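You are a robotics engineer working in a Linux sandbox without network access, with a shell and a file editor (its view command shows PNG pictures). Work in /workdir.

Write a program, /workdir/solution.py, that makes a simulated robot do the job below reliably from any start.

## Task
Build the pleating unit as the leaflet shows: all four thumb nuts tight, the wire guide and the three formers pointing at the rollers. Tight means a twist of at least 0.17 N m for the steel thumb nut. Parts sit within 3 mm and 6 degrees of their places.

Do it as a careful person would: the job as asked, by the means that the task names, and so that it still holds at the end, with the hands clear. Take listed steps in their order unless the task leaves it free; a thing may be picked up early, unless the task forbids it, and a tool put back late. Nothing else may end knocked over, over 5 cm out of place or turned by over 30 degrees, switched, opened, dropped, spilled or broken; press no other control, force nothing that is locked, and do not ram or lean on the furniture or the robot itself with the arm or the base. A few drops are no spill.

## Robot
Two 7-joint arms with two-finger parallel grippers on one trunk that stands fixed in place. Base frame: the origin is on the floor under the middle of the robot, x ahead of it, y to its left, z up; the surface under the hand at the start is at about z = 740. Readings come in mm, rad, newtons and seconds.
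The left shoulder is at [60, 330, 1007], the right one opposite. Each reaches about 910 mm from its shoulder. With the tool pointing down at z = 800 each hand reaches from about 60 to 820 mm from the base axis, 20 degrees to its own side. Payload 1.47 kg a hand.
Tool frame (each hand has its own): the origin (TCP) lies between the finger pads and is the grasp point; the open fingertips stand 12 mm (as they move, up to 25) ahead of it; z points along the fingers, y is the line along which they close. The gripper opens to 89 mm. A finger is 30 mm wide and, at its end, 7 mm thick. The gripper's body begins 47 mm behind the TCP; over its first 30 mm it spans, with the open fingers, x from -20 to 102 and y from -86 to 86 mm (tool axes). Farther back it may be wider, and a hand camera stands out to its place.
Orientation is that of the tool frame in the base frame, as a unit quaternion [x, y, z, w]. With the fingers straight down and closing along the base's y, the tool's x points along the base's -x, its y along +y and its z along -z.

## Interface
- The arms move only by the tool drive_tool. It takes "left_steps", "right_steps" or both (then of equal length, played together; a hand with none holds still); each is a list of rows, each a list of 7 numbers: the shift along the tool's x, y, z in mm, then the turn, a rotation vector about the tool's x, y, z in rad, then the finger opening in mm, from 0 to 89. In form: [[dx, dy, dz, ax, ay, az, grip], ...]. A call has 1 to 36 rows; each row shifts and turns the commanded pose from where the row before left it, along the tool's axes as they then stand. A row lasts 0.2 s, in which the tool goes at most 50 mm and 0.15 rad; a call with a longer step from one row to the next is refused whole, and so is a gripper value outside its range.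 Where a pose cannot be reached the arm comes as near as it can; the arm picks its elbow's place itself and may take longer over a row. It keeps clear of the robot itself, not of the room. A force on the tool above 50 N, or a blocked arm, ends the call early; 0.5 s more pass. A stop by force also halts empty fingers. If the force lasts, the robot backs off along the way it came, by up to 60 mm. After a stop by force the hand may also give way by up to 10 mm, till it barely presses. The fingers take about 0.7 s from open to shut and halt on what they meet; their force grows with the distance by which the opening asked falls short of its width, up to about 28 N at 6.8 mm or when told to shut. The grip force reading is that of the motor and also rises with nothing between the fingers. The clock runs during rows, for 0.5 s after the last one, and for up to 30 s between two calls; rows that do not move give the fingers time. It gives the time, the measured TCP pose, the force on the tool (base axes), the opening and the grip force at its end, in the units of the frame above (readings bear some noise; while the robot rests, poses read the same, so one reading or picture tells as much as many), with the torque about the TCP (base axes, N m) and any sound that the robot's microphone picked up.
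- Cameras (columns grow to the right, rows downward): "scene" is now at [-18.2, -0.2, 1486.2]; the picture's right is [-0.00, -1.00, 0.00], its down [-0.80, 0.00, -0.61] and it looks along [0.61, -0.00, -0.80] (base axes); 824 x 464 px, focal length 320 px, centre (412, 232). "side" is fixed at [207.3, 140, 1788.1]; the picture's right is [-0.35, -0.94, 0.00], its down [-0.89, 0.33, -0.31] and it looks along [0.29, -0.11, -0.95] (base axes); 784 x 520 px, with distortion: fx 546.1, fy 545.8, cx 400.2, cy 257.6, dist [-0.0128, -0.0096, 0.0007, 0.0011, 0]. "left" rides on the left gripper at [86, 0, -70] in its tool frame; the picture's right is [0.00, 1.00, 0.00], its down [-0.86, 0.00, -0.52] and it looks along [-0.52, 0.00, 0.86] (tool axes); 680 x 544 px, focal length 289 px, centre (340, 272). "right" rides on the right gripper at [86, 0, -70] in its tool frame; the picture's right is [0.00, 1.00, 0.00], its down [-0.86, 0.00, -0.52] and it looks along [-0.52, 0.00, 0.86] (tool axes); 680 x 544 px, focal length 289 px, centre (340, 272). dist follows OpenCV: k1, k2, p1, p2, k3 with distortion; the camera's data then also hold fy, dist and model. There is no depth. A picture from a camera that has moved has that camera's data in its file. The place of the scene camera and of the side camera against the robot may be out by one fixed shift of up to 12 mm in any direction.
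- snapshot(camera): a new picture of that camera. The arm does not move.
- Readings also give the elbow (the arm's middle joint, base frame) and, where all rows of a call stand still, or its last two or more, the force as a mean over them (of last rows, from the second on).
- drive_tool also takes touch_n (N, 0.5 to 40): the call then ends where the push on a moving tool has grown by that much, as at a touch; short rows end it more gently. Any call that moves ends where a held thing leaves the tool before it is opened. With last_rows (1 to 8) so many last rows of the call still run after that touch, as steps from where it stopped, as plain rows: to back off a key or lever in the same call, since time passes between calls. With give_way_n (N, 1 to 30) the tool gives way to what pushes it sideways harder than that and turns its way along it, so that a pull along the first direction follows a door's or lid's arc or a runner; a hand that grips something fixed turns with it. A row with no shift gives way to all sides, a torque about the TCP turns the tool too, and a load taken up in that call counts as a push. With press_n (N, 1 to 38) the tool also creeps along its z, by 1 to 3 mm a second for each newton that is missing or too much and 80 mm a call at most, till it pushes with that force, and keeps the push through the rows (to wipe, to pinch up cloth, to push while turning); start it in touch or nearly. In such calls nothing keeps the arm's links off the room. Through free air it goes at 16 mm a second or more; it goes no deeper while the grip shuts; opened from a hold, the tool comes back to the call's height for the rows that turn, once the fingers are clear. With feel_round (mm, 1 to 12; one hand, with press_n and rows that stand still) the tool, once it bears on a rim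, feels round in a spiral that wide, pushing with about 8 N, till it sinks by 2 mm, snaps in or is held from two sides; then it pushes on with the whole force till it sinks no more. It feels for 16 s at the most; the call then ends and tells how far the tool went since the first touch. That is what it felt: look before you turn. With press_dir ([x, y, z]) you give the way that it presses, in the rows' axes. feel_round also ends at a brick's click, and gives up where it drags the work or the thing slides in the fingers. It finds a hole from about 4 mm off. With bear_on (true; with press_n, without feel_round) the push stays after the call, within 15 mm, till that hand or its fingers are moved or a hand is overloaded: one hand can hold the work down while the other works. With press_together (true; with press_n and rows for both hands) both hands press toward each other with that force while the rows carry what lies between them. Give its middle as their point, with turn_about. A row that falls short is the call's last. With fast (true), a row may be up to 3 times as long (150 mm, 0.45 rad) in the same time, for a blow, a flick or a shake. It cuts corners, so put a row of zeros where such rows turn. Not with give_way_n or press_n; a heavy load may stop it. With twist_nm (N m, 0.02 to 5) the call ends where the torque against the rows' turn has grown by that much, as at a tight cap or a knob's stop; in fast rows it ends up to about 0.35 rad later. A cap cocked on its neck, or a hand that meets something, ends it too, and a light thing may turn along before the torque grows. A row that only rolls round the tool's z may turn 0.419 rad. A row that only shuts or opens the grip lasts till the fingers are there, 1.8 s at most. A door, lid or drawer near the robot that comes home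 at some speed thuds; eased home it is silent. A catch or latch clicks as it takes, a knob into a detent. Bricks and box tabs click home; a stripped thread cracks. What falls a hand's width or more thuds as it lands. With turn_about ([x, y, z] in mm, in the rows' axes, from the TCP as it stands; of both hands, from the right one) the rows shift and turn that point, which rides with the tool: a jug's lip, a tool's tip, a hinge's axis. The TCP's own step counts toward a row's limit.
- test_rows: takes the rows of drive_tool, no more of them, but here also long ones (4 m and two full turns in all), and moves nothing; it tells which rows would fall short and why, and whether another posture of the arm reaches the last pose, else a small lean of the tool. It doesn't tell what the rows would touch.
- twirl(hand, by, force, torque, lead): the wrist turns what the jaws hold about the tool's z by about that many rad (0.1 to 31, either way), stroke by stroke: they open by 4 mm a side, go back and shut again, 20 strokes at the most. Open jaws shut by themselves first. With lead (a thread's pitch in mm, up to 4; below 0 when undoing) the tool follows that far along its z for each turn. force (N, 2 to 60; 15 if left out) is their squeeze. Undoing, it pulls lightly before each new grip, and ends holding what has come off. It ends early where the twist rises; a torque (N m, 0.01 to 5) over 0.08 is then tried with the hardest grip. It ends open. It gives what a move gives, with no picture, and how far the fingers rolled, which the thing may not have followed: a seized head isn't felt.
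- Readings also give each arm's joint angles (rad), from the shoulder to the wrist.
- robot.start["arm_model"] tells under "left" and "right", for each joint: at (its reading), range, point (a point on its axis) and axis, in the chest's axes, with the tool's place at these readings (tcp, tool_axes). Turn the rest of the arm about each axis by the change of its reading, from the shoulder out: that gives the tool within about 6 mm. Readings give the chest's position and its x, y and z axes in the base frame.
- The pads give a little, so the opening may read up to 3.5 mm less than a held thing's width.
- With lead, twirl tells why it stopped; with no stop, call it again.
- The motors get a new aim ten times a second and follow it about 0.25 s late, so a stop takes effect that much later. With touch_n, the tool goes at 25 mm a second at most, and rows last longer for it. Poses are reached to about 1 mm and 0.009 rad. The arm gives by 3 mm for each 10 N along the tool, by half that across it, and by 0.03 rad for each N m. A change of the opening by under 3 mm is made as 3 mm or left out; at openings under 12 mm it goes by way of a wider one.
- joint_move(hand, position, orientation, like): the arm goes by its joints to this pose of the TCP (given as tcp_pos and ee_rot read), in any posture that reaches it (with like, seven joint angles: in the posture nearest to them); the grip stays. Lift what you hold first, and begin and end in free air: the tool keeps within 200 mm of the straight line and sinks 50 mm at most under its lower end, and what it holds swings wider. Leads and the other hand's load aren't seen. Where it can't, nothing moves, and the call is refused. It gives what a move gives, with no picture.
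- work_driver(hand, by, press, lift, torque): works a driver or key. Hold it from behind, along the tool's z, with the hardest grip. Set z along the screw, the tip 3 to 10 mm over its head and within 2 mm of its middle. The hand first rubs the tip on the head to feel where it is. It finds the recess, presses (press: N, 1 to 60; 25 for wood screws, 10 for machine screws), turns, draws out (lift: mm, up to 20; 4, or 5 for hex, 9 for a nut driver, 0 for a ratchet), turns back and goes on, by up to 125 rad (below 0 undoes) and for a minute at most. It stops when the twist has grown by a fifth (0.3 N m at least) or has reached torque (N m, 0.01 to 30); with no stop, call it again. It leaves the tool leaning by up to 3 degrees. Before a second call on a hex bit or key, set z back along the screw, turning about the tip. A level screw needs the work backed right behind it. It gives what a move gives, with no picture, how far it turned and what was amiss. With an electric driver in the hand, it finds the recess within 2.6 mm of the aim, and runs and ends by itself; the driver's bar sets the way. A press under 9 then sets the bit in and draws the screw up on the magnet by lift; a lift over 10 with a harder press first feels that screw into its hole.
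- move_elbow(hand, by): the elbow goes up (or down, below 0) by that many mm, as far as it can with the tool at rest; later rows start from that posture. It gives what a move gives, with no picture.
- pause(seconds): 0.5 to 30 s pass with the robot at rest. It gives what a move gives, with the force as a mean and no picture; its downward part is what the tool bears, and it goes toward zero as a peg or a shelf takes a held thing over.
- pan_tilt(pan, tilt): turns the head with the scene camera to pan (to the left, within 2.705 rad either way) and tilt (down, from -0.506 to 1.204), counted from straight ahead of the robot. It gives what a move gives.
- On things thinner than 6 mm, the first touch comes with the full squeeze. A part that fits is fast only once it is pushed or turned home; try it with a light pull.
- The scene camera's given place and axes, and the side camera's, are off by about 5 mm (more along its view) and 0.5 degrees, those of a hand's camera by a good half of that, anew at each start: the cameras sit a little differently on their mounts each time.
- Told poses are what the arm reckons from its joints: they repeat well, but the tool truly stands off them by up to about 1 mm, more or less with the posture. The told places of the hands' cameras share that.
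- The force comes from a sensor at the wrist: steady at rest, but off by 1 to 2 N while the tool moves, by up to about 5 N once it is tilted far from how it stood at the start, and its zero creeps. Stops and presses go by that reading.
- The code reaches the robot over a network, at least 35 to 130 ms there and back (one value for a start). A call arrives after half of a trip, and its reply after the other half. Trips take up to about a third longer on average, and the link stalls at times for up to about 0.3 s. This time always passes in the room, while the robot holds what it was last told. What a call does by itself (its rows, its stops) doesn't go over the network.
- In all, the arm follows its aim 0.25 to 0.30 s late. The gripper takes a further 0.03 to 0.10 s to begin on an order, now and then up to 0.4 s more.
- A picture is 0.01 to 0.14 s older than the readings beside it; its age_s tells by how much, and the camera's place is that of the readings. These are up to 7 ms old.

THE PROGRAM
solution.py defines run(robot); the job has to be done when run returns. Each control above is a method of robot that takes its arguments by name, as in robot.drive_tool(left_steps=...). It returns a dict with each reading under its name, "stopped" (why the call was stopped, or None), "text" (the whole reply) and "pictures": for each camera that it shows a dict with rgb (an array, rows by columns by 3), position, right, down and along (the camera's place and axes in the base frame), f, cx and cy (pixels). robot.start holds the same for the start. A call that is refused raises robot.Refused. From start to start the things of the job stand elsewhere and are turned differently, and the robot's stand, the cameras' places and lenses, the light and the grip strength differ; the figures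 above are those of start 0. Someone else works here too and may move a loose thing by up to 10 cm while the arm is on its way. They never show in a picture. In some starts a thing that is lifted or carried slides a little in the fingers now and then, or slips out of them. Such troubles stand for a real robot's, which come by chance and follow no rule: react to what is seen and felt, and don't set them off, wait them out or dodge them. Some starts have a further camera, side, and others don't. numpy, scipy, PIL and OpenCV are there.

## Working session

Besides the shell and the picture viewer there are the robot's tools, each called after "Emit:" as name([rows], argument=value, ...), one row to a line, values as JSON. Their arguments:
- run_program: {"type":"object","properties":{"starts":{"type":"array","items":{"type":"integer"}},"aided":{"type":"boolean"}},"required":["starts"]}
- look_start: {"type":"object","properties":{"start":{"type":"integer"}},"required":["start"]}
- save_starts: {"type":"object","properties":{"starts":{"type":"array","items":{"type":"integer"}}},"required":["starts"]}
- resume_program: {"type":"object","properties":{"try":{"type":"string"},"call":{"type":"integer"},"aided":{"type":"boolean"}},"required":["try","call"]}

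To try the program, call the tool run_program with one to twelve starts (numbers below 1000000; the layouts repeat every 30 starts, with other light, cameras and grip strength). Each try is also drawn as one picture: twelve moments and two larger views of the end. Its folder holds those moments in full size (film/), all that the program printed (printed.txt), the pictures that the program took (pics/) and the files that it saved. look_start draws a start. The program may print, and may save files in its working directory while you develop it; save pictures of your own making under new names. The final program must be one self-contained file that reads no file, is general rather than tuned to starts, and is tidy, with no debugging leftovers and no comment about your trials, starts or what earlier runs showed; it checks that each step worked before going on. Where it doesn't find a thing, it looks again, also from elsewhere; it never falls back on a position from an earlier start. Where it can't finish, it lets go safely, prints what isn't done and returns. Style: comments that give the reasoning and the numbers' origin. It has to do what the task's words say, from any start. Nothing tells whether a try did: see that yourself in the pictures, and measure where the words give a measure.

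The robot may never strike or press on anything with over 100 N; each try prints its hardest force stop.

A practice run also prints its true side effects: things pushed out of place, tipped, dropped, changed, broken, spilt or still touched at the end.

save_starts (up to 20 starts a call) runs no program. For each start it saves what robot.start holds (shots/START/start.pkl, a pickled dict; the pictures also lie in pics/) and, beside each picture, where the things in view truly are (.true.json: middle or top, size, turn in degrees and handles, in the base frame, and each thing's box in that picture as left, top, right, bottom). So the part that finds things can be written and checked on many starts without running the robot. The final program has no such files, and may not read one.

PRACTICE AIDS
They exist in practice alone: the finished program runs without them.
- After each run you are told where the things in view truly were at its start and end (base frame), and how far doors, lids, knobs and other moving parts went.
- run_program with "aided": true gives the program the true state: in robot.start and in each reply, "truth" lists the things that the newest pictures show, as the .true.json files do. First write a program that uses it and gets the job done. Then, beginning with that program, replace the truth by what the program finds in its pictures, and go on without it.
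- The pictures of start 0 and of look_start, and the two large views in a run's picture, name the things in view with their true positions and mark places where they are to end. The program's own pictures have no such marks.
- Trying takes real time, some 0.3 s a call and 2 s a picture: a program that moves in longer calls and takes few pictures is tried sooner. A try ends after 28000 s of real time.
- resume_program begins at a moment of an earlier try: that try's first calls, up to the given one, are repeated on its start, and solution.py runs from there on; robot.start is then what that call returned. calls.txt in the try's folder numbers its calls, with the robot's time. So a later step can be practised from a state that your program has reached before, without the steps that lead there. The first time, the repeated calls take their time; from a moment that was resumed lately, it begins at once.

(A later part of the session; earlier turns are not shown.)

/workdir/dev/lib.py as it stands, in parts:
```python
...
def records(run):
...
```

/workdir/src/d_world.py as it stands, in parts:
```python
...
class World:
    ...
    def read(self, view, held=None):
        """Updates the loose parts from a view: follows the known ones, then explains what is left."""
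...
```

```bash
cd /workdir; cat src/e_hand.py src/f_plan.py
```

```text
# ---------------------------------------------------------------- moving a hand

TRAVEL = TABLE + 160         # TCP height at which fingers and a held part clear the studs by 20 mm
WIDE = 89.0


class Trouble(Exception):
    """A step did not work; the job puts things in order and tries again."""


def between(A, B, share):
    """The pose that share of the way from A to B."""
    T = A @ pose(turn=share * rotvec(inv(A) @ B))
    T[:3, 3] = A[:3, 3] + share * (B[:3, 3] - A[:3, 3])
    return T


def lean_and_yaw(T):
    """A tool pose as a lean (rotation vector, level) from fingers-down, and the yaw before that lean."""
    axis = np.cross(-Z, T[:3, 2])
    lean = unit(axis) * np.arctan2(np.linalg.norm(axis), -T[2, 2])
    return lean, heading(-(pose(turn=-lean) @ T)[:3, 0])


def hand_boxes(T, opening):
    return [(T @ B, half) for B, half in finger_boxes(opening) + BODY_BOXES]


class Hand:
    def __init__(self, robot, side, state):
        self.robot, self.side, self.sign = robot, side, SIDES[side]
        self.state = state       # the latest readings, shared by both hands
        self.shoulder = np.add(state["chest position"], robot.start["arm_model"][side]["point"][0])
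        self.aim = self.tool     # the commanded pose, which rows start from
        self.grip = WIDE
        self.mount = self.tint = self.plate = None
        self.held = self.hold = None     # the part in the fingers, and its pose in the tool frame
        self.parked = False

    def read(self, name):
        return self.state[f"{self.side}_{name}"]

    @property
    def tool(self):
        return pose(self.read("tcp_pos"), Rotation.from_quat(self.read("ee_rot")).as_rotvec())

    # ---- what the arm can do

    def bearing(self, T):
        """Direction from the shoulder to the wrist."""
        return heading(apply(T, (0, 0, -247)) - self.shoulder)

    def last_joint(self, T):
        """Joint 7 with the elbow up: it is at its end (3.05) when the camera faces the elbow."""
        return wrap(self.sign * (lean_and_yaw(T)[1] - self.bearing(T)) - np.pi)

    def spare_reach(self, T):
        """From the arm model: the wrist lies 247 mm behind the TCP and 76 mm aside, 649 mm out at most."""
        x, y, z = apply(inv(T), self.shoulder)
        return 649 - np.hypot(np.hypot(x, y) - 76, z + 247)

    def reaches(self, T):
        outward = unit((T[:3, 3] - self.shoulder)[:2])
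        return (self.spare_reach(T) > 5 and abs(self.last_joint(T)) < 2.55 and T[:2, 2] @ outward > -0.45
                and np.linalg.norm((apply(T, (0, 0, -247)) - self.shoulder)[:2]) > 240)

    def sweep(self, start, goal, joint, step):
        """Poses along a straight way; the hand turns the way that keeps joint 7 (now `joint`) in range."""
        (lean0, yaw0), (lean1, yaw1) = lean_and_yaw(start), lean_and_yaw(goal)
        joint = joint + wrap(self.last_joint(start) - joint)
        turn = self.sign * (self.last_joint(goal) - joint) + wrap(self.bearing(goal) - self.bearing(start))
        turn += wrap(yaw1 - yaw0 - turn)
        if abs(wrap(turn)) < 0.1:
            turn = wrap(turn)
        # A row may go 50 mm and turn 0.15 rad; easing in and out peaks at 1.5 times the mean pace.
        count = max(distance(start, goal) / step, (abs(turn) + np.linalg.norm(lean1 - lean0)) / 0.14)
        count = int(1.5 * count) + 1
        t = np.arange(1, count + 1) / count
        return [shifted(pose(turn=lean0 + s * (lean1 - lean0)) @ downward((0, 0, 0), yaw0 + s * turn),
                        start[:3, 3] + s * (goal[:3, 3] - start[:3, 3])) for s in t * t * (3 - 2 * t)]

    def route(self, goals, step=48):
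        poses, joint = [self.aim], self.read("joint angles")[6]
        for goal in goals:
            poses += self.sweep(poses[-1], goal, joint, step)
            joint = self.last_joint(goal)
        return poses[1:]

    # ---- commands

    def call(self, control, **arguments):
        reply = getattr(self.robot, control)(**arguments)
        self.state.update({k: v for k, v in reply.items() if k != "pictures"})
        return reply["stopped"]

    def follow(self, poses, rest=0, **options):
        """Drives through the poses, a row each. Gives why it was stopped, or None."""
        poses = list(poses) + [poses[-1]] * rest
        for first in range(0, len(poses), 36):
            batch = poses[first:first + 36]
            steps = [inv(A) @ B for A, B in zip([self.aim] + batch, batch)]
            rows = [[*np.round(S[:3, 3], 4).tolist(), *np.round(rotvec(S), 6).tolist(), self.grip] for S in steps]
            stopped = self.call("drive_tool", **{f"{self.side}_steps": rows}, **options)
            self.parked = False
            if stopped or distance(batch[-1], self.tool) > 6:
                self.aim = self.tool
                if self.held and self.read("opening") < 6:
                    self.held = None
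                    raise Trouble("the part slipped out of the fingers")
                return stopped or "fell short"
            self.aim = batch[-1]
        # The commanded pose isn't told; where the tool stands keeps the reckoning from drifting.
        self.aim = between(self.aim, self.tool, 0.3)
        return None

    def go(self, *goals, rest=1):
        """A move through free air."""
        stopped = self.follow(self.route(goals), rest)
        if stopped:
            raise Trouble(f"the {self.side} hand was stopped on its way: {stopped}")

    def line(self, goal, step):
        count = int(np.ceil(max(distance(self.aim, goal) / step, np.linalg.norm(rotvec(inv(self.aim) @ goal)) / 0.1, 1)))
        return [between(self.aim, goal, (i + 1) / count) for i in range(count)]

    def creep(self, by, force, step=5.0):
        """Shifts the hand slowly till it is there or touches. Gives how much of the way is left."""
        goal = shifted(self.aim, by)
        end = self.tool[:3, 3] + by
        stopped = self.follow(self.line(goal, step), touch_n=force)
        return max(0.01, (end - self.tool[:3, 3]) @ unit(by)) if stopped else 0.0

    def settle(self, goal, point):
        """Brings a point of the tool frame to its goal as exactly as the arm allows.

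        The arm leaves out moves under about 1 mm, so each correction is made as a small detour.
        """
        for attempt in range(6):
            miss = apply(goal, point) - apply(self.tool, point)
            turn = np.linalg.norm(rotvec(inv(goal) @ self.tool))
            if np.linalg.norm(miss[:2]) < 0.25 + 0.06 * attempt and abs(miss[2]) < 1.2 and turn < 0.012:
                break
            end = self.aim @ inv(self.tool) @ goal if turn >= 0.012 else shifted(self.aim, miss)
            detour = shifted(end, (2.5, 2.5, 2.5))
            if self.follow(self.line(detour, 10) + [detour, end], rest=2):
                raise Trouble("the hand was stopped while lining up")

        self.grip = float(np.clip(opening, 0, WIDE))
        self.call("drive_tool", **{f"{self.side}_steps": [[0, 0, 0, 0, 0, 0, self.grip]]})

    def straighten_up(self, goal):
        """Goes to a pose high in the air with the elbow up and joint 7 away from its ends."""
        like = [-self.sign * self.bearing(goal), -0.3, 0, 2.2, 0, 1.3, self.last_joint(goal)]
        try:
            self.call("joint_move", hand=self.side, position=goal[:3, 3].tolist(), like=[float(q) for q in like],
                      orientation=Rotation.from_matrix(goal[:3, :3]).as_quat().tolist())
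        except self.robot.Refused:
            self.follow(self.route([goal]))
        self.aim = self.tool

    def snap(self):
        picture = self.robot.snapshot(camera=self.side)["pictures"][self.side]
        return View(picture, self.tool[:3, 3], max(self.read("opening"), 0), self.mount, self.tint)


# ---------------------------------------------------------------- choosing grips

@dataclass(eq=False)
class Seat:
    """A part's place in the unit, in the plate's frame."""
    kind: Kind
    T: np.ndarray
    entry: float             # how far over its seat the part's underside meets the stud or peg
    name: str


def build_order():
    """The leaflet's steps. Within a step the order is free."""
    ends = {"left": STUD_Y, "right": -STUD_Y}
    crosswise = np.pi / 2 * Z

    def saddles(kind, foot, height):
        return [Seat(kind, pose((NIP_X, y, PLATE_TOP + foot + height / 2), crosswise),
                     STUD_TOP - PLATE_TOP - foot, f"{side} {kind.name}") for side, y in ends.items()]

    def roller(kind, axis):
        # The journals (10 mm thick) have to pass between the studs from their tops on.
        return [Seat(kind, pose((NIP_X, 0, PLATE_TOP + axis), crosswise), STUD_TOP - PLATE_TOP - axis + 5, kind.name)]

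    nuts = [Seat(NUT, pose((x, y, PLATE_TOP + 77)), STUD_TOP - PLATE_TOP - 70, f"{row} {side} thumb nut")
            for row, x in zip(("near", "far"), STUD_X) for side, y in ends.items()]
    formers = [[Seat(kind, pose((PEG_X, y, PLATE_TOP), -crosswise), PEG_TOP - PLATE_TOP, kind.name)]
               for kind, y in ((PURPLE_FORMER, -66), (GREEN_FORMER, -22), (YELLOW_FORMER, 22), (WIRE_GUIDE, 66))]
    return [saddles(GOLD_SADDLE, 0, 22), roller(BARE_ROLLER, 22), saddles(BLACK_SADDLE, 22, 32),
            roller(RED_ROLLER, 54), saddles(BLUE_SADDLE, 54, 16), nuts, *formers]


@dataclass
class Grip:
    G: np.ndarray            # the tool's pose in the part's frame
    width: float
    cost: float
    square: bool             # the pads lie flat on the part, so its pose in the hand is known


def grips_for(kind):
    """All ways to pinch a kind's main solid: closing axis, lean about it, depth and sideways offset."""
    centre, half = kind.shape.solids[0].box
    half = abs(centre[:3, :3]) @ half
    closing = {"saddle": ((0, 0), (1, 1.5), (2, 1.5)), "former": ((0, 0), (1, 1.5), (2, 1.5)),
               "roller": ((1, 0),), "nut": ((0, 0),)}[kind.family]
    grips = []
    for axis, cost in closing:
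        width = 2 * half[axis] + (kind.family == "former" and axis == 2) * 3
        # Points of the pinched face; on a round part, of the line that the pads touch.
        extent = half * (np.arange(3) != axis) * {"nut": (0, 0, 1), "roller": (1, 0, 0)}.get(kind.family, 1)
        face = np.stack(np.meshgrid(*(np.linspace(-e, e, int(e) + 1) for e in extent)), -1).reshape(-1, 3)
        home = -Z if axis != 2 else -X
        for y in (np.eye(3)[axis], -np.eye(3)[axis]):
            for lean in np.radians(np.arange(-180, 180, 7.5)):
                z = pose(turn=lean * y)[:3, :3] @ home
                x = np.cross(y, z)
                for aside in (0,) if kind.family == "roller" else (0, -7, 7):
                    under = face[abs(face @ x - aside) < 13]
                    if not len(under):
                        continue
                    first = (under @ z).min()
                    # Depth of the pads past the first point they cover. 13 mm holds well.
                    for depth in (9, 11) if kind.family == "roller" else (18, 13, 11, 9, 7):
                        at = centre[:3, 3] + aside * x + (first + depth - tip_reach(width)) * z
                        price = cost + 0.4 * bool(aside) + 0.15 * max(0, 13 - depth) + 0.01 * abs(18 - depth)
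                        grips.append(Grip(pose_of_axes(at, x, y, z), width, price, True))
                        if kind.family == "former" and not aside and depth == 13:
                            # Far away, a lean across the pads may be the only one that gains reach.
                            for roll in (-0.26, -0.13, 0.13, 0.26):
                                about = pose((0, 0, tip_reach(width) - 6))
                                G = grips[-1].G if grips[-1].square else pose_of_axes(at, x, y, z)
                                grips.append(Grip(G @ about @ pose(turn=roll * X) @ inv(about), width,
                                                  price + 3 + 8 * abs(roll), False))
    return grips


def same_poses(kind, T):
    """The poses that a part at T may be taken to have, each with the cost of gripping it so."""
    if kind is NUT:
        return [(T @ flip @ pose(turn=a * Z), 0) for flip in HALF_TURNS[::2] for a in np.arange(0, np.pi, np.pi / 12)]
    if kind.family == "roller":
        return [(T @ pose(turn=a * X), 0) for a in np.radians(np.arange(-52.5, 53, 7.5))]
    return [(T, 0)]


@dataclass
class Plan:
    hand: Hand
    part: Part
    grip: Grip
    G: np.ndarray            # the tool's pose in the frame of the part as it lies
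    opening: float           # of the fingers on their way in
    cost: float
    seat: Seat = None        # where it goes: a seat, or a spot on the table
    goal: np.ndarray = None  # the tool's pose there, for a seat in the plate's frame
    drop: float = 0.0        # how far over its seat the part has to be let go


class Planner:
    def __init__(self, world, hands):
        self.world, self.hands = world, hands
        self.grips = {kind.name: grips_for(kind) for kind in KINDS}
        self.failed = []         # (hand, tool pose) of grips that didn't work

    def room(self, tool, openings, obstacles, floor):
        """Least gap round the hand, down at the part and on its straight way there."""
        boxes = [b for opening in openings for b in hand_boxes(tool, opening)]
        lowest = min(B[2, 3] - abs(B[2, :3]) @ half for B, half in boxes)
        if lowest < floor + 2.3:
            return -1.0
        gap = clearance(boxes, obstacles)
        if gap > 0:
            way = [b for back in (20, 45, 75, 110) for b in hand_boxes(tool @ pose((0, 0, -back)), max(openings))]
            gap = min(gap, clearance(way, obstacles))
        return gap

    def pick_room(self, part, tool, width, opening):
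        obstacles = self.world.obstacles(but=part)
        gap = self.room(tool, (width, opening), obstacles, self.world.floor(part.T[:3, 3]))
        own = clearance(hand_boxes(tool, width + 5), part.boxes()[1:] if part.kind.family == "former" else [])
        return gap if own > 0 else -1.0

    def picks(self, part, hands=None):
        """Ways to take the part up, cheapest first; room round the hand isn't checked yet."""
        grips = self.grips[part.kind.name]
        G = np.array([g.G for g in grips])
        plans = []
        for T, _ in same_poses(part.kind, part.T):
            tools = T @ G
            lean = np.arccos(np.clip(-tools[:, 2, 2], -1, 1))
            # The camera stands out on the tool's +x side and mustn't be leant toward the table.
            usable = (lean < 1.2) & (tools[:, 2, 0] > -0.5) & ((abs(tools[:, 2, 1]) < 0.3) | (part.kind.family == "roller"))
            for i in np.flatnonzero(usable):
                own_lean = np.arccos(np.clip(-grips[i].G[2, 2], -1, 1))
                if part.kind.family == "roller" and own_lean > 0.55:
                    continue
                for hand in hands or self.hands:
                    if hand.spare_reach(tools[i]) > 5:
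                        cost = grips[i].cost + 3 * lean[i] + 3 * own_lean * (part.kind.family == "roller")
                        cost += 0.15 * abs(hand.last_joint(tools[i])) + 0.3 * (hand.spare_reach(tools[i]) < 20)
                        cost += 2 * sum(h is hand and distance(F, tools[i]) < 12 and
                                        np.linalg.norm(rotvec(inv(F) @ tools[i])) < 0.3 for h, F in self.failed)
                        plans.append(Plan(hand, part, grips[i], inv(part.T) @ tools[i], 0, cost))
        return sorted(plans, key=lambda p: p.cost)

    def can_pick(self, plan):
        """Checks reach and room, and sets the opening: as wide as there is room for."""
        tool = plan.part.T @ plan.G
        if not (plan.hand.reaches(tool) and plan.hand.reaches(backed_off(tool))):
            return False
        for spare, needed in ((18, 4.0), (11, 2.5), (7, 1.5)):
            plan.opening = min(WIDE, plan.grip.width + spare)
            if self.pick_room(plan.part, tool, plan.grip.width, plan.opening) > needed:
                return True
        return False

    def can_seat(self, plan, seat):
        """Checks that the hand can bring the part to the seat in this grip, and notes how."""
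        kind, hand, grip = seat.kind, plan.hand, plan.grip
        if not grip.square:
            return False
        if kind is NUT:      # it is turned about the tool's z, so it must be held on that axis
            if np.linalg.norm(grip.G[:2, 3]) > 0.1 or grip.G[2, 2] > -0.999:
                return False
            goals = [seat.T @ pose(turn=a * Z) @ grip.G for a in (np.pi / 2, -np.pi / 2)]
            goals = [g for g in goals if g[0, 0] > 0]
        else:
            goals = [seat.T @ twin @ grip.G for twin in kind.twins]
        plate, obstacles = self.world.plate, self.world.obstacles(but=plan.part)
        for goal in sorted(goals, key=lambda g: abs(hand.last_joint(plate @ g))):
            tool = plate @ goal
            if tool[2, 2] > -0.85 or not (hand.reaches(tool) and hand.reaches(shifted(tool, (seat.entry + 14) * Z))):
                continue
            # A saddle slides down its studs by itself, so it may be let go a little early.
            for drop in (0, 2, 4, 6) if kind.family == "saddle" else (0,):
                if self.room(shifted(tool, drop * Z), (grip.width + 7,), obstacles, TABLE + PLATE_TOP) > 1.2:
                    plan.seat, plan.goal, plan.drop = seat, goal, drop
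                    return True
        return False

    def direct(self, parts, seats, hands=None):
        """The best way to take one of the parts straight to one of the seats, or None."""
        best, tried = None, {}
        for plan in sorted((p for part in parts for p in self.picks(part, hands)), key=lambda p: p.cost):
            if plan.cost > (best.cost if best else 3.6):
                break
            key = (plan.hand.side, id(plan.grip))
            if key not in tried:
                near = sorted(seats, key=lambda s: -plan.hand.sign * s.T[1, 3])
                tried[key] = any(self.can_seat(plan, seat) for seat in near) and (plan.seat, plan.goal, plan.drop)
            if tried[key] and self.can_pick(plan):
                plan.seat, plan.goal, plan.drop = tried[key]
                plan.cost += 0.1 * plan.drop + 0.4 * (plan.opening < min(WIDE, plan.grip.width + 12))
                if best is None or plan.cost < best.cost:
                    best = plan
        return best

    def spots(self, part, towards):
        """Free places on the table in easy reach, the roomiest and nearest first."""
        x0, x1, y0, y1 = self.world.area(90)
        x, y = np.meshgrid(np.arange(max(x0, 340), 640, 25), np.arange(max(y0, -430), min(y1, 430), 25))
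        grid = np.column_stack([x.ravel(), y.ravel(), np.full(x.size, TABLE + 8)])
        free = np.min([np.linalg.norm(np.maximum(abs(apply(inv(B), grid)) - half, 0), axis=1)
                       for B, half in self.world.obstacles(but=part)], 0)
        size = np.linalg.norm(part.kind.shape.corners(np.eye(4))[:, :2], axis=1).max()
        cost = (np.linalg.norm(grid - towards, axis=1) + 0.3 * np.linalg.norm(grid - part.T[:3, 3], axis=1)
                - 6 * np.minimum(free - size, 35))
        order = [i for i in np.argsort(cost) if free[i] > min(size, 60) + 8]
        kept = []
        for i in order:
            if all(np.linalg.norm(grid[i] - k) > 45 for k in kept):
                kept.append(grid[i] * (1, 1, 0) + TABLE * Z)
        return kept

    def put_downs(self, plan, up, towards):
        """Poses of the part on the table, with its own direction `up` upward, that this grip allows."""
        part, hand, shape = plan.part, plan.hand, plan.part.kind.shape
        rest, obstacles = resting(shape, up), self.world.obstacles(but=part)
        if (rest @ plan.G)[2, 2] > -0.35:
            return
        yaws = np.arange(0, 2 * np.pi, np.pi / 6)
        for spot in self.spots(part, towards):
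            poses = [pose(spot, yaw * Z) @ rest for yaw in yaws]
            for T in sorted(poses, key=lambda T: abs(hand.last_joint(T @ plan.G))):
                tool = T @ plan.G
                if not (hand.reaches(tool) and hand.reaches(backed_off(tool))):
                    continue
                gap = self.room(tool, (plan.grip.width, min(WIDE, plan.grip.width + 14)), obstacles, TABLE - 0.5)
                if gap == -1.0:
                    return
                if gap > 10 and clearance(shape.boxes(T), obstacles) > 12:
                    yield T

    def relay(self, parts, seats):
        """A way to set a part down where it can be taken to a seat from, turning it over if need be."""
        towards = min(((self.world.plate @ s.T)[:3, 3] for s in seats),
                      key=lambda at: np.linalg.norm(at - parts[0].T[:3, 3]))
        towards = np.array([towards[0] - 180, 0.6 * towards[1], TABLE])
        for plan in sorted((p for part in parts for p in self.picks(part)), key=lambda p: p.cost):
            ups = next_ups(plan)
            if not ups or not self.can_pick(plan):
                continue
            for up, upright in ups:
                for count, T in enumerate(self.put_downs(plan, up, towards)):
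                    if not upright or self.fits_from(plan.part, T, seats):
                        plan.goal = T @ plan.G
                        return plan
                    if count > 40:
                        break
        return None

    def fits_from(self, part, T, seats):
        lying = part.T
        part.T = T
        try:
            plan = self.direct([part], seats)
            return plan is not None and plan.cost < 2.2
        finally:
            part.T = lying


def backed_off(tool):
    """The pose on the tool's own axis from which the hand looks at a part and travels."""
    return tool @ pose((0, 0, -np.clip((TRAVEL - tool[2, 3]) / -tool[2, 2], 0, 150)))


def next_ups(plan):
    """Which of its own directions the part should have upward when set down, and whether that is upright.

    A grip can turn it by a quarter turn about the closing axis.
    """
    part = plan.part
    now, closing = part.T[2, :3], plan.G[:3, 1]
    either_way = part.kind in (NUT, BLACK_SADDLE)
    if part.kind.family == "roller":
        level = unit(-plan.G[:3, 2] * (0, 1, 1))
        return [(level, True)]
    if now[2] > 0.9 or (either_way and now[2] < -0.9):
        return [(np.sign(now[2]) * Z, True)]
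    if abs(closing[2]) > 0.9:        # can't raise its z: only of use to a former on its side
        return [(Y, False)] if part.kind.family == "former" and abs(now[0]) > 0.9 else []
    if now[2] > -0.5:
        return [(Z, True), (-Z, True)][:1 + either_way]
    side = np.round(np.cross(closing, Z))
    return [(up, False) for up in (side, -side) if part.kind.family != "former" or up[1] > -0.5]
```

```bash
cd /workdir; cat src/g_job.py; cat dev/hook.py dev/lib.py dev/build.py
```

```text
# ---------------------------------------------------------------- the job

THREAD_PITCH = 1.25          # M8


class Job:
    def __init__(self, robot):
        self.robot = robot
        state = {k: v for k, v in robot.start.items() if k != "pictures"}
        self.hands = [Hand(robot, side, state) for side in SIDES]
        self.world = self.planner = None

    # ---- getting about

    def park(self, hand):
        """Out of the other hand's way, on its own side."""
        if not hand.parked:
            home = downward((360, 440 * hand.sign, TABLE + 270), hand.sign * np.pi / 2)
            if self.world is not None:
                self.travel(hand, home, alone=True)
            if self.world is None or abs(hand.read("joint angles")[6] - hand.last_joint(home)) > 0.6:
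                hand.straighten_up(home)
            hand.parked = True

    def clear_way(self, hand, poses):
        obstacles = self.world.obstacles()
        for T in poses[::2]:
            boxes = hand_boxes(T, hand.grip if hand.held is None else hand.read("opening"))
            if hand.held is not None:
                boxes += hand.held.kind.shape.boxes(T @ hand.hold)
            if hand.spare_reach(T) < 1 or clearance(boxes, obstacles) < 3:
                return False
        return True

    def travel(self, hand, goal, alone=False, rest=1):
        """From one pose in the air to another: straight, or by way of places nearer the shoulder."""
        for other in self.hands:
            if other is not hand and not alone:
                self.park(other)

        def inward(T, up):
            out = (T[:3, 3] - hand.shoulder) * (1, 1, 0)
            near = shifted(T, -unit(out) * max(0, np.linalg.norm(out) - 560))
            return at_height(near, max(T[2, 3], TRAVEL + up))

        start = hand.aim
        high = [at_height(T, max(T[2, 3], TRAVEL)) for T in (start, goal)]
        ways = [[], high[:1], high[1:], high, [high[0], inward(start, 0), inward(goal, 0), high[1]],
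                [inward(start, 20), inward(goal, 20)], [inward(start, 90), inward(goal, 90)]]
        for way in ways:
            if self.world is None or self.clear_way(hand, hand.route(way + [goal])):
                break
        hand.go(*way, goal, rest=rest)

    def look(self, hand):
        view = hand.snap()
        held = hand.held and Part(hand.held.kind, view.tool @ hand.hold)
        self.world.read(view, held)
        dbg_view(self, hand, view)  #D
        return view

    def lookouts(self):
        """Places to look from, in the order tried. Each view covers about 700 x 400 mm."""
        for x, yaw, rows in ((580, 0.5, (66, 290)), (580, 1.5, (150, 400)), (580, 0.5, (490,)),
                             (420, 1.0, (100, 380)), (660, 0.25, (120, 400)), (420, 0.5, (-30, 200))):
            for hand in self.hands:
                for y in rows:
                    yield hand, downward((x, hand.sign * y, TABLE + 270), hand.sign * yaw * np.pi)

    # ---- finding things

    def survey(self):
        """Finds the plate, calibrates both cameras on it, and lists the parts."""
        for hand in self.hands:
            self.park(hand)
        views, plate = {hand: [] for hand in self.hands}, None
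        for count, (hand, T) in enumerate(self.lookouts(), 1):
            self.travel(hand, T)
            views[hand].append(hand.snap())
            plate = find_plate(sum(views.values(), [])) if count >= 4 else None
            if plate is not None:
                break
        else:
            raise Trouble("the base plate was not found")
        for hand in reversed(self.hands):
            hand.tint = np.median([v.tint for v in views[hand]], 0)
            inward = unit((hand.shoulder - plate[:3, 3]) * (1, 1, 0))
            for yaw, height in ((0.5, 175), (0.85, 200), (1.15, 170), (1.5, 190)):
                T = downward(plate[:3, 3] + 70 * inward + height * Z, hand.sign * yaw * np.pi)
                self.travel(hand, T @ pose((-35, 0, 0)), rest=2)
                views[hand].append(hand.snap())
            hand.mount, hand.plate, miss = calibrate(views[hand], plate)
            dbg("calibrated", hand.side, hand.mount[:3, 3], rotvec(hand.mount) * 1e3, hand.plate[:2, 3], rotvec(hand.plate)[2] * 1e3, miss)  #D
            if miss > 0.5:
                raise Trouble(f"the {hand.side} camera's pictures of the plate don't agree")
            for view in views[hand]:
                view.set_mount(hand.mount)
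        plate = between(self.hands[0].plate, self.hands[1].plate, 0.5)
        views = sorted(sum(views.values(), []), key=lambda v: -v.eye[2])
        self.world = World(plate, find_leaflet(views, plate))
        for view in views:
            self.world.read(view)
        self.planner = Planner(self.world, self.hands)
        dbg_world(self)  #D

    def find(self, kind, count=1):
        """Looks round till that many loose parts of the kind are known."""
        for hand, T in self.lookouts():
            if len(self.world.of_kind(kind)) >= count:
                break
            hand.grip = WIDE
            self.travel(hand, T)
            self.look(hand)
        return self.world.of_kind(kind)

    # ---- taking up and setting down

    def pick(self, plan):
        """Looks again from just over the part, then takes it. False if it has to be planned anew."""
        hand, part = plan.hand, plan.part
        planned = part.T
        hand.grip = plan.opening
        self.travel(hand, backed_off(planned @ plan.G))
        view = self.look(hand)
        if part not in self.world.loose or part.view is not view:
            dbg("not confirmed", part.kind.name, part in self.world.loose)  #D
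            if part in self.world.loose:
                self.world.loose.remove(part)
            return False
        if part.kind is NUT and part.rest == 0:      # its turn is not to be seen, and doesn't matter
            part.T = shifted(planned, part.T[:3, 3] - planned[:3, 3])
        if not self.planner.can_pick(plan):
            dbg("no room after look")  #D
            return False
        tool = part.T @ plan.G
        hand.grip = plan.opening
        near = tool @ pose((0, 0, -48))
        hand.go(backed_off(tool), near) if distance(planned, part.T) > 4 else hand.go(near)
        hand.aim = between(hand.aim, hand.tool, 0.5)
        if hand.follow(hand.line(tool, 5), touch_n=7) and distance(hand.tool, tool) > 2.5:
            self.planner.failed.append((hand, tool))
            raise Trouble(f"the fingers met something on their way to the {part.kind.name}")
        hold = inv(hand.tool) @ part.T
        hand.set_grip(0)
        dbg("gripped", part.kind.name, hand.read("opening"), plan.grip.width, (inv(tool) @ hand.tool)[:3, 3], hand.read("wrist_force"))  #D
        if not -4.5 < hand.read("opening") - plan.grip.width < (2 if plan.grip.square else 6):
            self.planner.failed.append((hand, tool))
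            hand.set_grip(plan.opening)
            raise Trouble(f"the fingers did not close properly on the {part.kind.name}")
        # The pads centre the part and square it; along them it stays where it lay.
        hand.hold = inv(plan.G)
        hand.hold[[0, 2], 3] = hold[[0, 2], 3]
        hand.held = part
        self.world.loose.remove(part)
        hand.go(shifted(hand.aim, 20 * Z), shifted(backed_off(tool), 5 * Z), rest=0)
        return True

    def let_go(self, hand, spare):
        hand.set_grip(hand.read("opening") + spare)
        hand.held = None

    def put_down(self, hand, tool):
        """Lowers the held part onto the table by touch, and leaves it there."""
        part = hand.held
        self.travel(hand, backed_off(tool), rest=0)
        hand.go(shifted(tool, 25 * Z))
        if not hand.creep(-18 * Z, 5):
            hand.creep(-14 * Z, 4, step=1.5)
        part.T = tool @ hand.hold
        self.let_go(hand, 15)
        hand.go(backed_off(hand.aim))
        part.rest = int(np.argmax([max(part.T[2, :3] @ w[:3, :3] @ up for w in part.kind.twins) for up in part.kind.ups]))
        if part.kind.family == "roller" or (part.kind is NUT and abs(part.T[2, 2]) > 0.9):
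            part.rest = 0
            part.T = pose(part.T[:3, 3], heading(part.T[:3, 0]) * Z)
        part.stamp = self.world.clock
        self.world.loose.append(part)

    # ---- fitting

    def measure(self, hand, spread):
        """One picture gives both the plate and the held part, so the camera's errors mostly cancel."""
        view = hand.snap()
        kind = hand.held.kind
        fitted = [(p.kind.shape, p.T) for p in self.world.fitted]
        plate, support = view.fit(PLATE, hand.plate, (1, 1, 0, 0, 0, 0.004), spans=(4, 2, 1.5),
                                  hiders=fitted + [(kind.shape, view.tool @ hand.hold)])
        T, quality = view.fit(kind.shape, view.tool @ hand.hold, spread, view.tool, spans=(3, 2, 1.5))
        hold = inv(view.tool) @ T
        dbg("measure", plate[:2, 3] - hand.plate[:2, 3], (rotvec(plate) - rotvec(hand.plate))[2] * 1e3, support, "hold", hold[:3, 3] - hand.hold[:3, 3], rotvec(hold @ inv(hand.hold)) * 1e3, quality)  #D
        dbg_fit(view, [(PLATE, plate), (kind.shape, T)])  #D
        return plate, hold

    def insert(self, plan):
        hand, seat, kind = plan.hand, plan.seat, plan.seat.kind
        seated = plan.goal @ inv(plan.G)
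        seated = plan.goal @ inv(plan.G)
        self.travel(hand, shifted(hand.plate @ plan.goal, (seat.entry + 12) * Z), rest=2)
        plate, hold = self.measure(hand, (0.7, 0.3, 0.4, 0.002, 0.01, 0.002))
        hand.hold = hold
        goal = plate @ seated @ inv(hold)
        point = apply(hold, (0, 0, 0))
        hand.settle(shifted(goal, (seat.entry + 4) * Z), point)
        dbg("settled", apply(hand.tool, point) - apply(goal, point), rotvec(hand.tool @ inv(goal)) * 1e3)  #D
        height = lambda: (hand.tool @ hold)[2, 3] - (plate @ seated)[2, 3]
        if kind is NUT:
            left = hand.creep(-(height() - seat.entry + 8) * Z, 4, step=1)
            dbg("nut down", left, height() - seat.entry, hand.read("wrist_force"))  #D
            for _ in range(6):
                hand.call("twirl", hand=hand.side, by=31, lead=THREAD_PITCH, torque=0.3, force=15)
                dbg("twirl", height(), hand.state["stopped"], hand.state["text"][-500:])  #D
                if hand.state["stopped"] or height() < 1:
                    break
            hand.aim = hand.tool
            hand.grip = hand.read("opening")
            hand.held = None
        else:
            left = hand.creep(-(height() - seat.entry + 6) * Z, 5, step=1)
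            dbg("entered", left, height() - seat.entry, hand.read("wrist_force"))  #D
            if not left:
                if height() > plan.drop + 6:
                    left = hand.creep(-(height() - plan.drop - 5) * Z, 10)
                    dbg("down", left, height(), hand.read("wrist_force"))  #D
                left = hand.creep(-(height() - plan.drop + (0 if plan.drop else 3)) * Z, 6, step=1)
                dbg("home", left, height(), hand.read("wrist_force"))  #D
            self.let_go(hand, 8)
        hand.go(at_height(hand.aim, TRAVEL))
        self.world.fitted.append(Part(kind, self.world.plate @ seated))
        dbg_truth(self, hand, seat)  #D

    def work(self, seats):
        """One move toward filling one of the seats."""
        kind = seats[0].kind
        parts = self.find(kind, len(seats))
        if not parts:
            raise Trouble(f"no {kind.name} is to be seen")
        plan = self.planner.direct(parts, seats) or self.planner.relay(parts, seats)
        if plan is None:
            raise Trouble(f"there is no way to grip the {kind.name}")
        dbg_plan(plan)  #D
        if self.pick(plan):
            if plan.seat:
                self.insert(plan)
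                seats.remove(plan.seat)
            else:
                self.put_down(plan.hand, plan.goal)

    def build(self):
        self.survey()
        if STOP_AFTER_SURVEY: return  #D
        for seats in build_order():
            for _ in range(3 * len(seats)):
                if seats:
                    self.work(seats)
        for hand in self.hands:
            self.park(hand)


def run(robot):
    Job(robot).build()

# ======== development only
import pickle, traceback, time as _time
np.set_printoptions(suppress=True, precision=2, linewidth=220)
STOP_AFTER_SURVEY = False
_LOG = None
_REC = None
def dbg(*a):
    a = [round(float(x), 2) if isinstance(x, (float, np.floating)) else x for x in a]
    print(f"[{_REC.n} t={_REC.t:.0f}]" if _REC else "", *a, file=_LOG, flush=True)
def dbg_world(job):
    dbg("plate", job.world.plate[:2, 3], "leaflet", job.world.leaflet[:2, 3], "rack", None if job.world.rack is None else job.world.rack[:2, 3], "n", len(job.world.loose))
def dbg_view(job, hand, view): pass
def dbg_fit(view, items):
    if _REC is None or _REC.replay: return
    im = np.clip(cv2.resize(view.rgb, None, fx=2, fy=2, interpolation=cv2.INTER_CUBIC) * 1.2, 0, 255).astype(np.uint8)
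    for shape, T in items:
        at, _ = view.edge_points(shape, T)
        for u in (view.project(apply(T, at)) + .5) * 2 - .5: cv2.circle(im, tuple(np.round(u).astype(int).tolist()), 1, (255, 0, 255), -1)
    cv2.imwrite(f"fit{_REC.n:03d}.jpg", im[:, :, ::-1])
def dbg_plan(p):
    t = p.part.T @ p.G
    dbg("PLAN", p.part.kind.name, p.part.T[:3, 3].round(), "rest", p.part.rest, p.hand.side, "w", p.grip.width, "open", p.opening, "lean", np.degrees(np.arccos(min(1, -t[2, 2]))), "G", p.grip.G[:3, 3], "cost", p.cost, "->", p.seat.name if p.seat else p.goal[:3, 3].round(), "drop", p.drop)
def dbg_truth(job, hand, seat): pass
class Recorder:
    replay = False
    def __init__(s, r):
        s.r = r; s.start = r.start; s.Refused = r.Refused; s.n = 0; s.t = 0; s.f = open("rec.pkl", "wb")
        pickle.dump({k: v for k, v in r.start.items() if k != "pictures"}, s.f)
    def __getattr__(s, name):
        def call(**k):
            s.n += 1
            try: out = getattr(s.r, name)(**k)
            except s.Refused as e:
                dbg("REFUSED", name, str(e)[:300]); pickle.dump((name, k, str(e)), s.f); raise
            s.t = out.get("time", s.t)
            rec = dict(out); rec["pictures"] = {c: {**p, "rgb": None} for c, p in out.get("pictures", {}).items()}
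            pickle.dump((name, k, rec), s.f); s.f.flush()
            if out.get("stopped") and "as much as was asked" not in out["stopped"]: dbg("STOP", name, out["stopped"][:260])
            return out
        return call
_run = run
def run(robot):
    global _LOG, _REC
    _LOG = open("log.txt", "w"); _REC = Recorder(robot); t0 = _time.process_time()
    try: _run(_REC)
    except Exception:
        dbg(traceback.format_exc()); print("EXC", traceback.format_exc()[-300:])
    dbg("cpu", _time.process_time() - t0)
import glob,pickle,sys,json,time
src=''.join(open(f).read() for f in sorted(glob.glob('/workdir/src/*.py')))
open('/workdir/tmp/all.py','w').write(src)
exec(compile(src,'/workdir/tmp/all.py','exec'))
np.set_printoptions(suppress=True,precision=2,linewidth=200)
def loadv(f,mount=None,tint=None):
    d=pickle.load(open(f,'rb')); p=d['pic']
    if p['rgb'].ndim<3: p['rgb']=cv2.imdecode(p['rgb'],1)
    h=d['cam']; v=View(p,np.array(d['state'][h+'_tcp_pos'],float),d['state'][h+'_opening'],mount,tint); v.truth=d.get('truth'); v.hand=h; v.told=np.array(p['position']); v.state=d['state']
    return v
PAL=np.array([[0,0,0],[190,220,190],[230,0,0],[255,120,0],[230,200,0],[0,150,0],[0,60,255],[150,0,220],[20,20,20],[90,90,140],[255,200,255],[0,0,0]],np.uint8)
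def show(ims,cols,out='tmp/a.png',sc=1):
    ims=[np.clip(i,0,255).astype(np.uint8) for i in ims]
    while len(ims)%cols: ims.append(np.zeros_like(ims[0]))
    im=np.vstack([np.hstack(ims[i:i+cols]) for i in range(0,len(ims),cols)])[:,:,::-1]
    cv2.imwrite(out,cv2.resize(im,None,fx=sc,fy=sc,interpolation=cv2.INTER_AREA))
def draw(v,items,sc=1,gain=1):
    im=np.clip(cv2.resize(v.rgb,None,fx=sc,fy=sc,interpolation=cv2.INTER_CUBIC)*gain,0,255).astype(np.uint8)
    for shape,T in items:
        at,_=v.edge_points(shape,T)
        for u in (v.project(apply(T,at))+.5)*sc-.5: cv2.circle(im,tuple(np.round(u).astype(int).tolist()),1 if sc>2 else 0,(255,0,255),-1)
    return im
NAMES={'gold saddle':GOLD_SADDLE,'black saddle':BLACK_SADDLE,'blue saddle':BLUE_SADDLE,'bare metal roller':BARE_ROLLER,'red rubber roller':RED_ROLLER,'steel thumb nut':NUT,'purple pleat former':PURPLE_FORMER,'green pleat former':GREEN_FORMER,'yellow pleat former':YELLOW_FORMER,'orange wire guide':WIRE_GUIDE}
def truthT(t):
    k=NAMES[t['name']]; T=pose(t['centre'],np.radians(t['yaw'])*Z)
    if k.family=='former': T=at_height(T@pose((0,-19.,0)),t['foot_top_z'][0])
    return k,T
def compare(W,truth,verbose=False):
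    left=list(W.loose); out=[]; E=[]
    for t in truth:
        k,T=truthT(t); c=[p for p in left if p.kind is k and distance(p.T,T)<15]
        if not c: out.append(f'MISS {k.name} {T[:2,3]}'); continue
        p=c[0]; left.remove(p); a=0 if k is NUT else min(np.linalg.norm(rotvec(inv(T)@p.T@w)) for w in k.twins); d=distance(p.T,T); E.append((d,p.quality))
        if verbose or d>4 or a>.08 or p.rest: out.append(f'{k.name} d={p.T[:3,3]-T[:3,3]} a={a:.2f} rest={p.rest} q={p.quality:.2f}')
    out+=[f'EXTRA {p.kind.name} {p.T[:2,3]} q={p.quality:.2f} rest={p.rest}' for p in left]
    E=np.array(E); return f'n={len(E)} dmed={np.median(E[:,0]):.1f} qmin={E[:,1].min():.2f} qmed={np.median(E[:,1]):.2f} '+'; '.join(out)
import os
exec(open('/workdir/dev/hook.py').read())
_LOG=sys.stdout
def records(run):
    f=open(f'/workdir/runs/{run}/rec.pkl','rb'); start=pickle.load(f); out=[]
    while True:
        try: out.append(pickle.load(f))
        except EOFError: break
    files=sorted(glob.glob(f'/workdir/runs/{run}/pics/*.png')); files=[x for x in files if not os.path.basename(x).startswith('000')]
    snaps=[r for r in out if r[0]=='snapshot']
    assert len(files)==len(snaps),(len(files),len(snaps))
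    for r,x in zip(snaps,files): r[2]['file']=x
    return start,out
class Done(BaseException): pass
class Replay:
    replay=True
    class Refused(Exception): pass
    def __init__(s,run,stop=None):
        global _REC
        s.start,s.rec=records(run); s.n=0; s.t=0; s.stop=stop; s.truth={}; _REC=s
    def __getattr__(s,name):
        def call(**k):
            if s.n>=len(s.rec) or s.n==s.stop: raise Done('end')
            nm,kk,r=s.rec[s.n]
            if nm!=name or set(k)!=set(kk) or kk.get('camera')!=k.get('camera'): raise Done(f'diverged at {s.n}: {nm} vs {name}')
            s.n+=1
            if isinstance(r,str): raise s.Refused(r)
            s.t=r.get('time',s.t)
            for x in r.get('truth') or []: s.truth[x['name'],tuple(x['centre'])]=x
            if name=='snapshot':
                r=dict(r); r['pictures']={c:{**p,'rgb':cv2.imread(r['file'])[:,:,::-1].copy()} for c,p in r['pictures'].items()}
            return r
        return call
def replay(run,stop=None):
    R=Replay(run,stop); job=Job(R)
    try: job.build()
    except Done as e: print('replay:',e)
    return job,R
def snapviews(run,job=None):
    start,rec=records(run); st=dict(start); out={}
    for n,(nm,k,r) in enumerate(rec,1):
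        if isinstance(r,str): continue
        if nm=='snapshot':
            h=k['camera']; H=job and [x for x in job.hands if x.side==h][0]
            out[n]=(lambda r=r,h=h,p=st[h+'_tcp_pos'],o=st[h+'_opening'],H=H: View({**r['pictures'][h],'rgb':cv2.imread(r['file'])[:,:,::-1].copy()},np.array(p,float),max(o,0),H and H.mount,H and H.tint))
        else: st.update(r)
    return out
import glob,sys
src=''.join(open(f).read() for f in sorted(glob.glob('/workdir/src/*.py')))
if 'final' in sys.argv:
    src=''.join(l for l in src.splitlines(True) if not l.rstrip().endswith('#D'))
else:
    src+=open('/workdir/dev/hook.py').read()
    for a in sys.argv[1:]: src+='\n'+a+'\n'
compile(src,'solution.py','exec'); open('/workdir/solution.py','w').write(src); print(len(src.splitlines()),'lines')
```

```bash
cd /workdir; cat > tmp/r1.py <<'E'
exec(open('dev/lib.py').read())
s,rec=records('009_start3')
for n in (41,42,43,44,57,58):
    nm,k,r=rec[n-1]; print(n,nm,{a:b for a,b in k.items() if 'steps' not in a}, r['text'][:700].replace('\n',' | ')); print()
E
python tmp/r1.py; ls runs/009_start3 runs/009_start3/film
```

```text
41 drive_tool {'touch_n': 5} time: 102.4 | left_tcp_pos: [360.0, 440.2, 1009.9] | left_ee_rot: [0.707, -0.707, -0.001, -0.002] | left_wrist_force: [-0.2, -0.2, 0.6] | left_torque: [0.02, -0.03, -0.02] | left_opening: 88.9 | left_gripper_force: 0.1 | left_joint angles: [0.115, -0.592, -0.374, 2.412, -0.216, 1.293, -1.71] | left_elbow: [-60.1, 363.3, 1277.0] | right_tcp_pos: [637.0, 38.5, 863.8] | right_ee_rot: [1.0, 0.002, 0.0, 0.001] | right_wrist_force: [-0.1, 0.2, -1.8] | right_torque: [-0.03, 0.0, 0.02] | right_opening: 16.0 | right_gripper_force: 20.4 | right_joint angles: [0.426, 0.902, 0.264, 1.021, -0.218, 1.246, 0.66] | right_elbow: [291.8, -208.9,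 1149.0] | right joints allow a turn about the tool's z of: [2.618, -4.014] | chest position: [0.0, 0

42 drive_tool {'touch_n': 10} time: 106.5 | left_tcp_pos: [360.0, 440.2, 1009.9] | left_ee_rot: [0.707, -0.707, -0.001, -0.002] | left_wrist_force: [-0.1, -0.1, 0.5] | left_torque: [0.0, -0.03, -0.02] | left_opening: 88.9 | left_gripper_force: 0.2 | left_joint angles: [0.115, -0.592, -0.374, 2.412, -0.216, 1.293, -1.71] | left_elbow: [-60.1, 363.3, 1277.0] | right_tcp_pos: [637.1, 39.0, 794.7] | right_ee_rot: [1.0, 0.002, 0.003, -0.002] | right_wrist_force: [-1.1, -0.3, 0.0] | right_torque: [-0.01, -0.06, 0.01] | right_opening: 16.0 | right_gripper_force: 20.1 | right_joint angles: [0.426, 0.963, 0.246, 1.114, -0.23, 1.082, 0.672] | right_elbow: [300.1, -206.9, 1132.1] | right joints allow a turn about the tool's z of: [2.618, -4.014] | chest position: [0.

43 drive_tool {'touch_n': 6} time: 108.1 | left_tcp_pos: [359.9, 440.2, 1009.9] | left_ee_rot: [0.707, -0.707, -0.001, -0.002] | left_wrist_force: [-0.3, -0.1, 0.4] | left_torque: [0.0, -0.06, -0.02] | left_opening: 88.9 | left_gripper_force: 0.1 | left_joint angles: [0.115, -0.592, -0.374, 2.412, -0.216, 1.293, -1.71] | left_elbow: [-60.1, 363.3, 1277.0] | right_tcp_pos: [637.2, 38.9, 794.7] | right_ee_rot: [1.0, 0.002, 0.005, -0.003] | right_wrist_force: [-0.1, 0.0, 0.0] | right_torque: [0.0, -0.03, 0.04] | right_opening: 16.0 | right_gripper_force: 19.9 | right_joint angles: [0.426, 0.962, 0.246, 1.119, -0.23, 1.077, 0.672] | right_elbow: [300.1, -206.9, 1132.9] | right joints allow a turn about the tool's z of: [2.618, -4.014] | chest position: [0.0, 

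44 drive_tool {} time: 109.1 | left_tcp_pos: [360.0, 440.2, 1009.9] | left_ee_rot: [0.707, -0.707, -0.001, -0.002] | left_wrist_force: [0.1, 0.0, 0.7] | left_mean force: [-0.19, 0.08, 0.58] | left_torque: [-0.03, 0.0, -0.02] | left_opening: 88.9 | left_gripper_force: 0.0 | left_joint angles: [0.115, -0.592, -0.374, 2.412, -0.216, 1.293, -1.71] | left_elbow: [-60.1, 363.3, 1277.0] | right_tcp_pos: [636.6, 38.6, 794.9] | right_ee_rot: [1.0, 0.002, 0.001, -0.002] | right_wrist_force: [0.2, 0.4, -0.1] | right_mean force: [-0.11, 0.25, 0.0] | right_torque: [-0.07, 0.02, 0.02] | right_opening: 23.8 | right_gripper_force: 0.0 | right_joint angles: [0.424, 0.967, 0.248, 1.107, -0.227, 1.091, 0.668] | right_elbow: [301.0, -207.0, 1131.9] | right joints a

57 drive_tool {'touch_n': 10} time: 142.1 | left_tcp_pos: [638.6, 261.4, 794.2] | left_ee_rot: [1.0, 0.002, 0.006, 0.003] | left_wrist_force: [-1.6, 0.1, 0.1] | left_torque: [-0.03, -0.13, -0.02] | left_opening: 16.0 | left_gripper_force: 19.4 | left_joint angles: [0.077, 0.579, 0.045, 1.765, -0.031, 0.785, 0.141] | left_elbow: [263.2, 312.1, 1223.9] | right_tcp_pos: [359.4, -438.2, 1014.9] | right_ee_rot: [0.708, 0.706, -0.004, -0.001] | right_wrist_force: [-0.2, 0.0, 0.2] | right_torque: [0.0, -0.03, 0.01] | right_opening: 23.8 | right_gripper_force: 0.0 | right_joint angles: [-0.162, -0.552, -0.147, 2.402, -0.086, 1.292, -1.831] | right_elbow: [-49.1, -319.9, 1283.9] | left joints allow a turn about the tool's z of: [3.665, -3.491] | chest position: [0.

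58 drive_tool {'touch_n': 6} time: 143.9 | left_tcp_pos: [638.3, 261.4, 794.2] | left_ee_rot: [1.0, 0.002, 0.004, 0.003] | left_wrist_force: [-1.8, 0.1, 1.3] | left_torque: [0.01, -0.17, -0.03] | left_opening: 16.0 | left_gripper_force: 19.5 | left_joint angles: [0.075, 0.579, 0.047, 1.763, -0.028, 0.789, 0.138] | left_elbow: [263.8, 312.0, 1223.0] | right_tcp_pos: [359.3, -438.2, 1014.9] | right_ee_rot: [0.708, 0.706, -0.004, -0.001] | right_wrist_force: [-0.3, 0.3, 0.1] | right_torque: [-0.04, -0.04, 0.01] | right_opening: 23.8 | right_gripper_force: 0.1 | right_joint angles: [-0.162, -0.552, -0.147, 2.402, -0.086, 1.292, -1.831] | right_elbow: [-49.1, -319.9, 1283.9] | left joints allow a turn about the tool's z of: [3.665, -3.491] | chest position: [-

runs/009_start3:
calls.txt
film
film.png
fit037.jpg
fit054.jpg
log.txt
pics
printed.txt
rec.pkl
solution.py

runs/009_start3/film:
00_0s.png
01_12s.png
02_24s.png
03_39s.png
04_53s.png
05_80s.png
06_86s.png
07_96s.png
08_108s.png
09_122s.png
10_138s.png
11_147s.png
```

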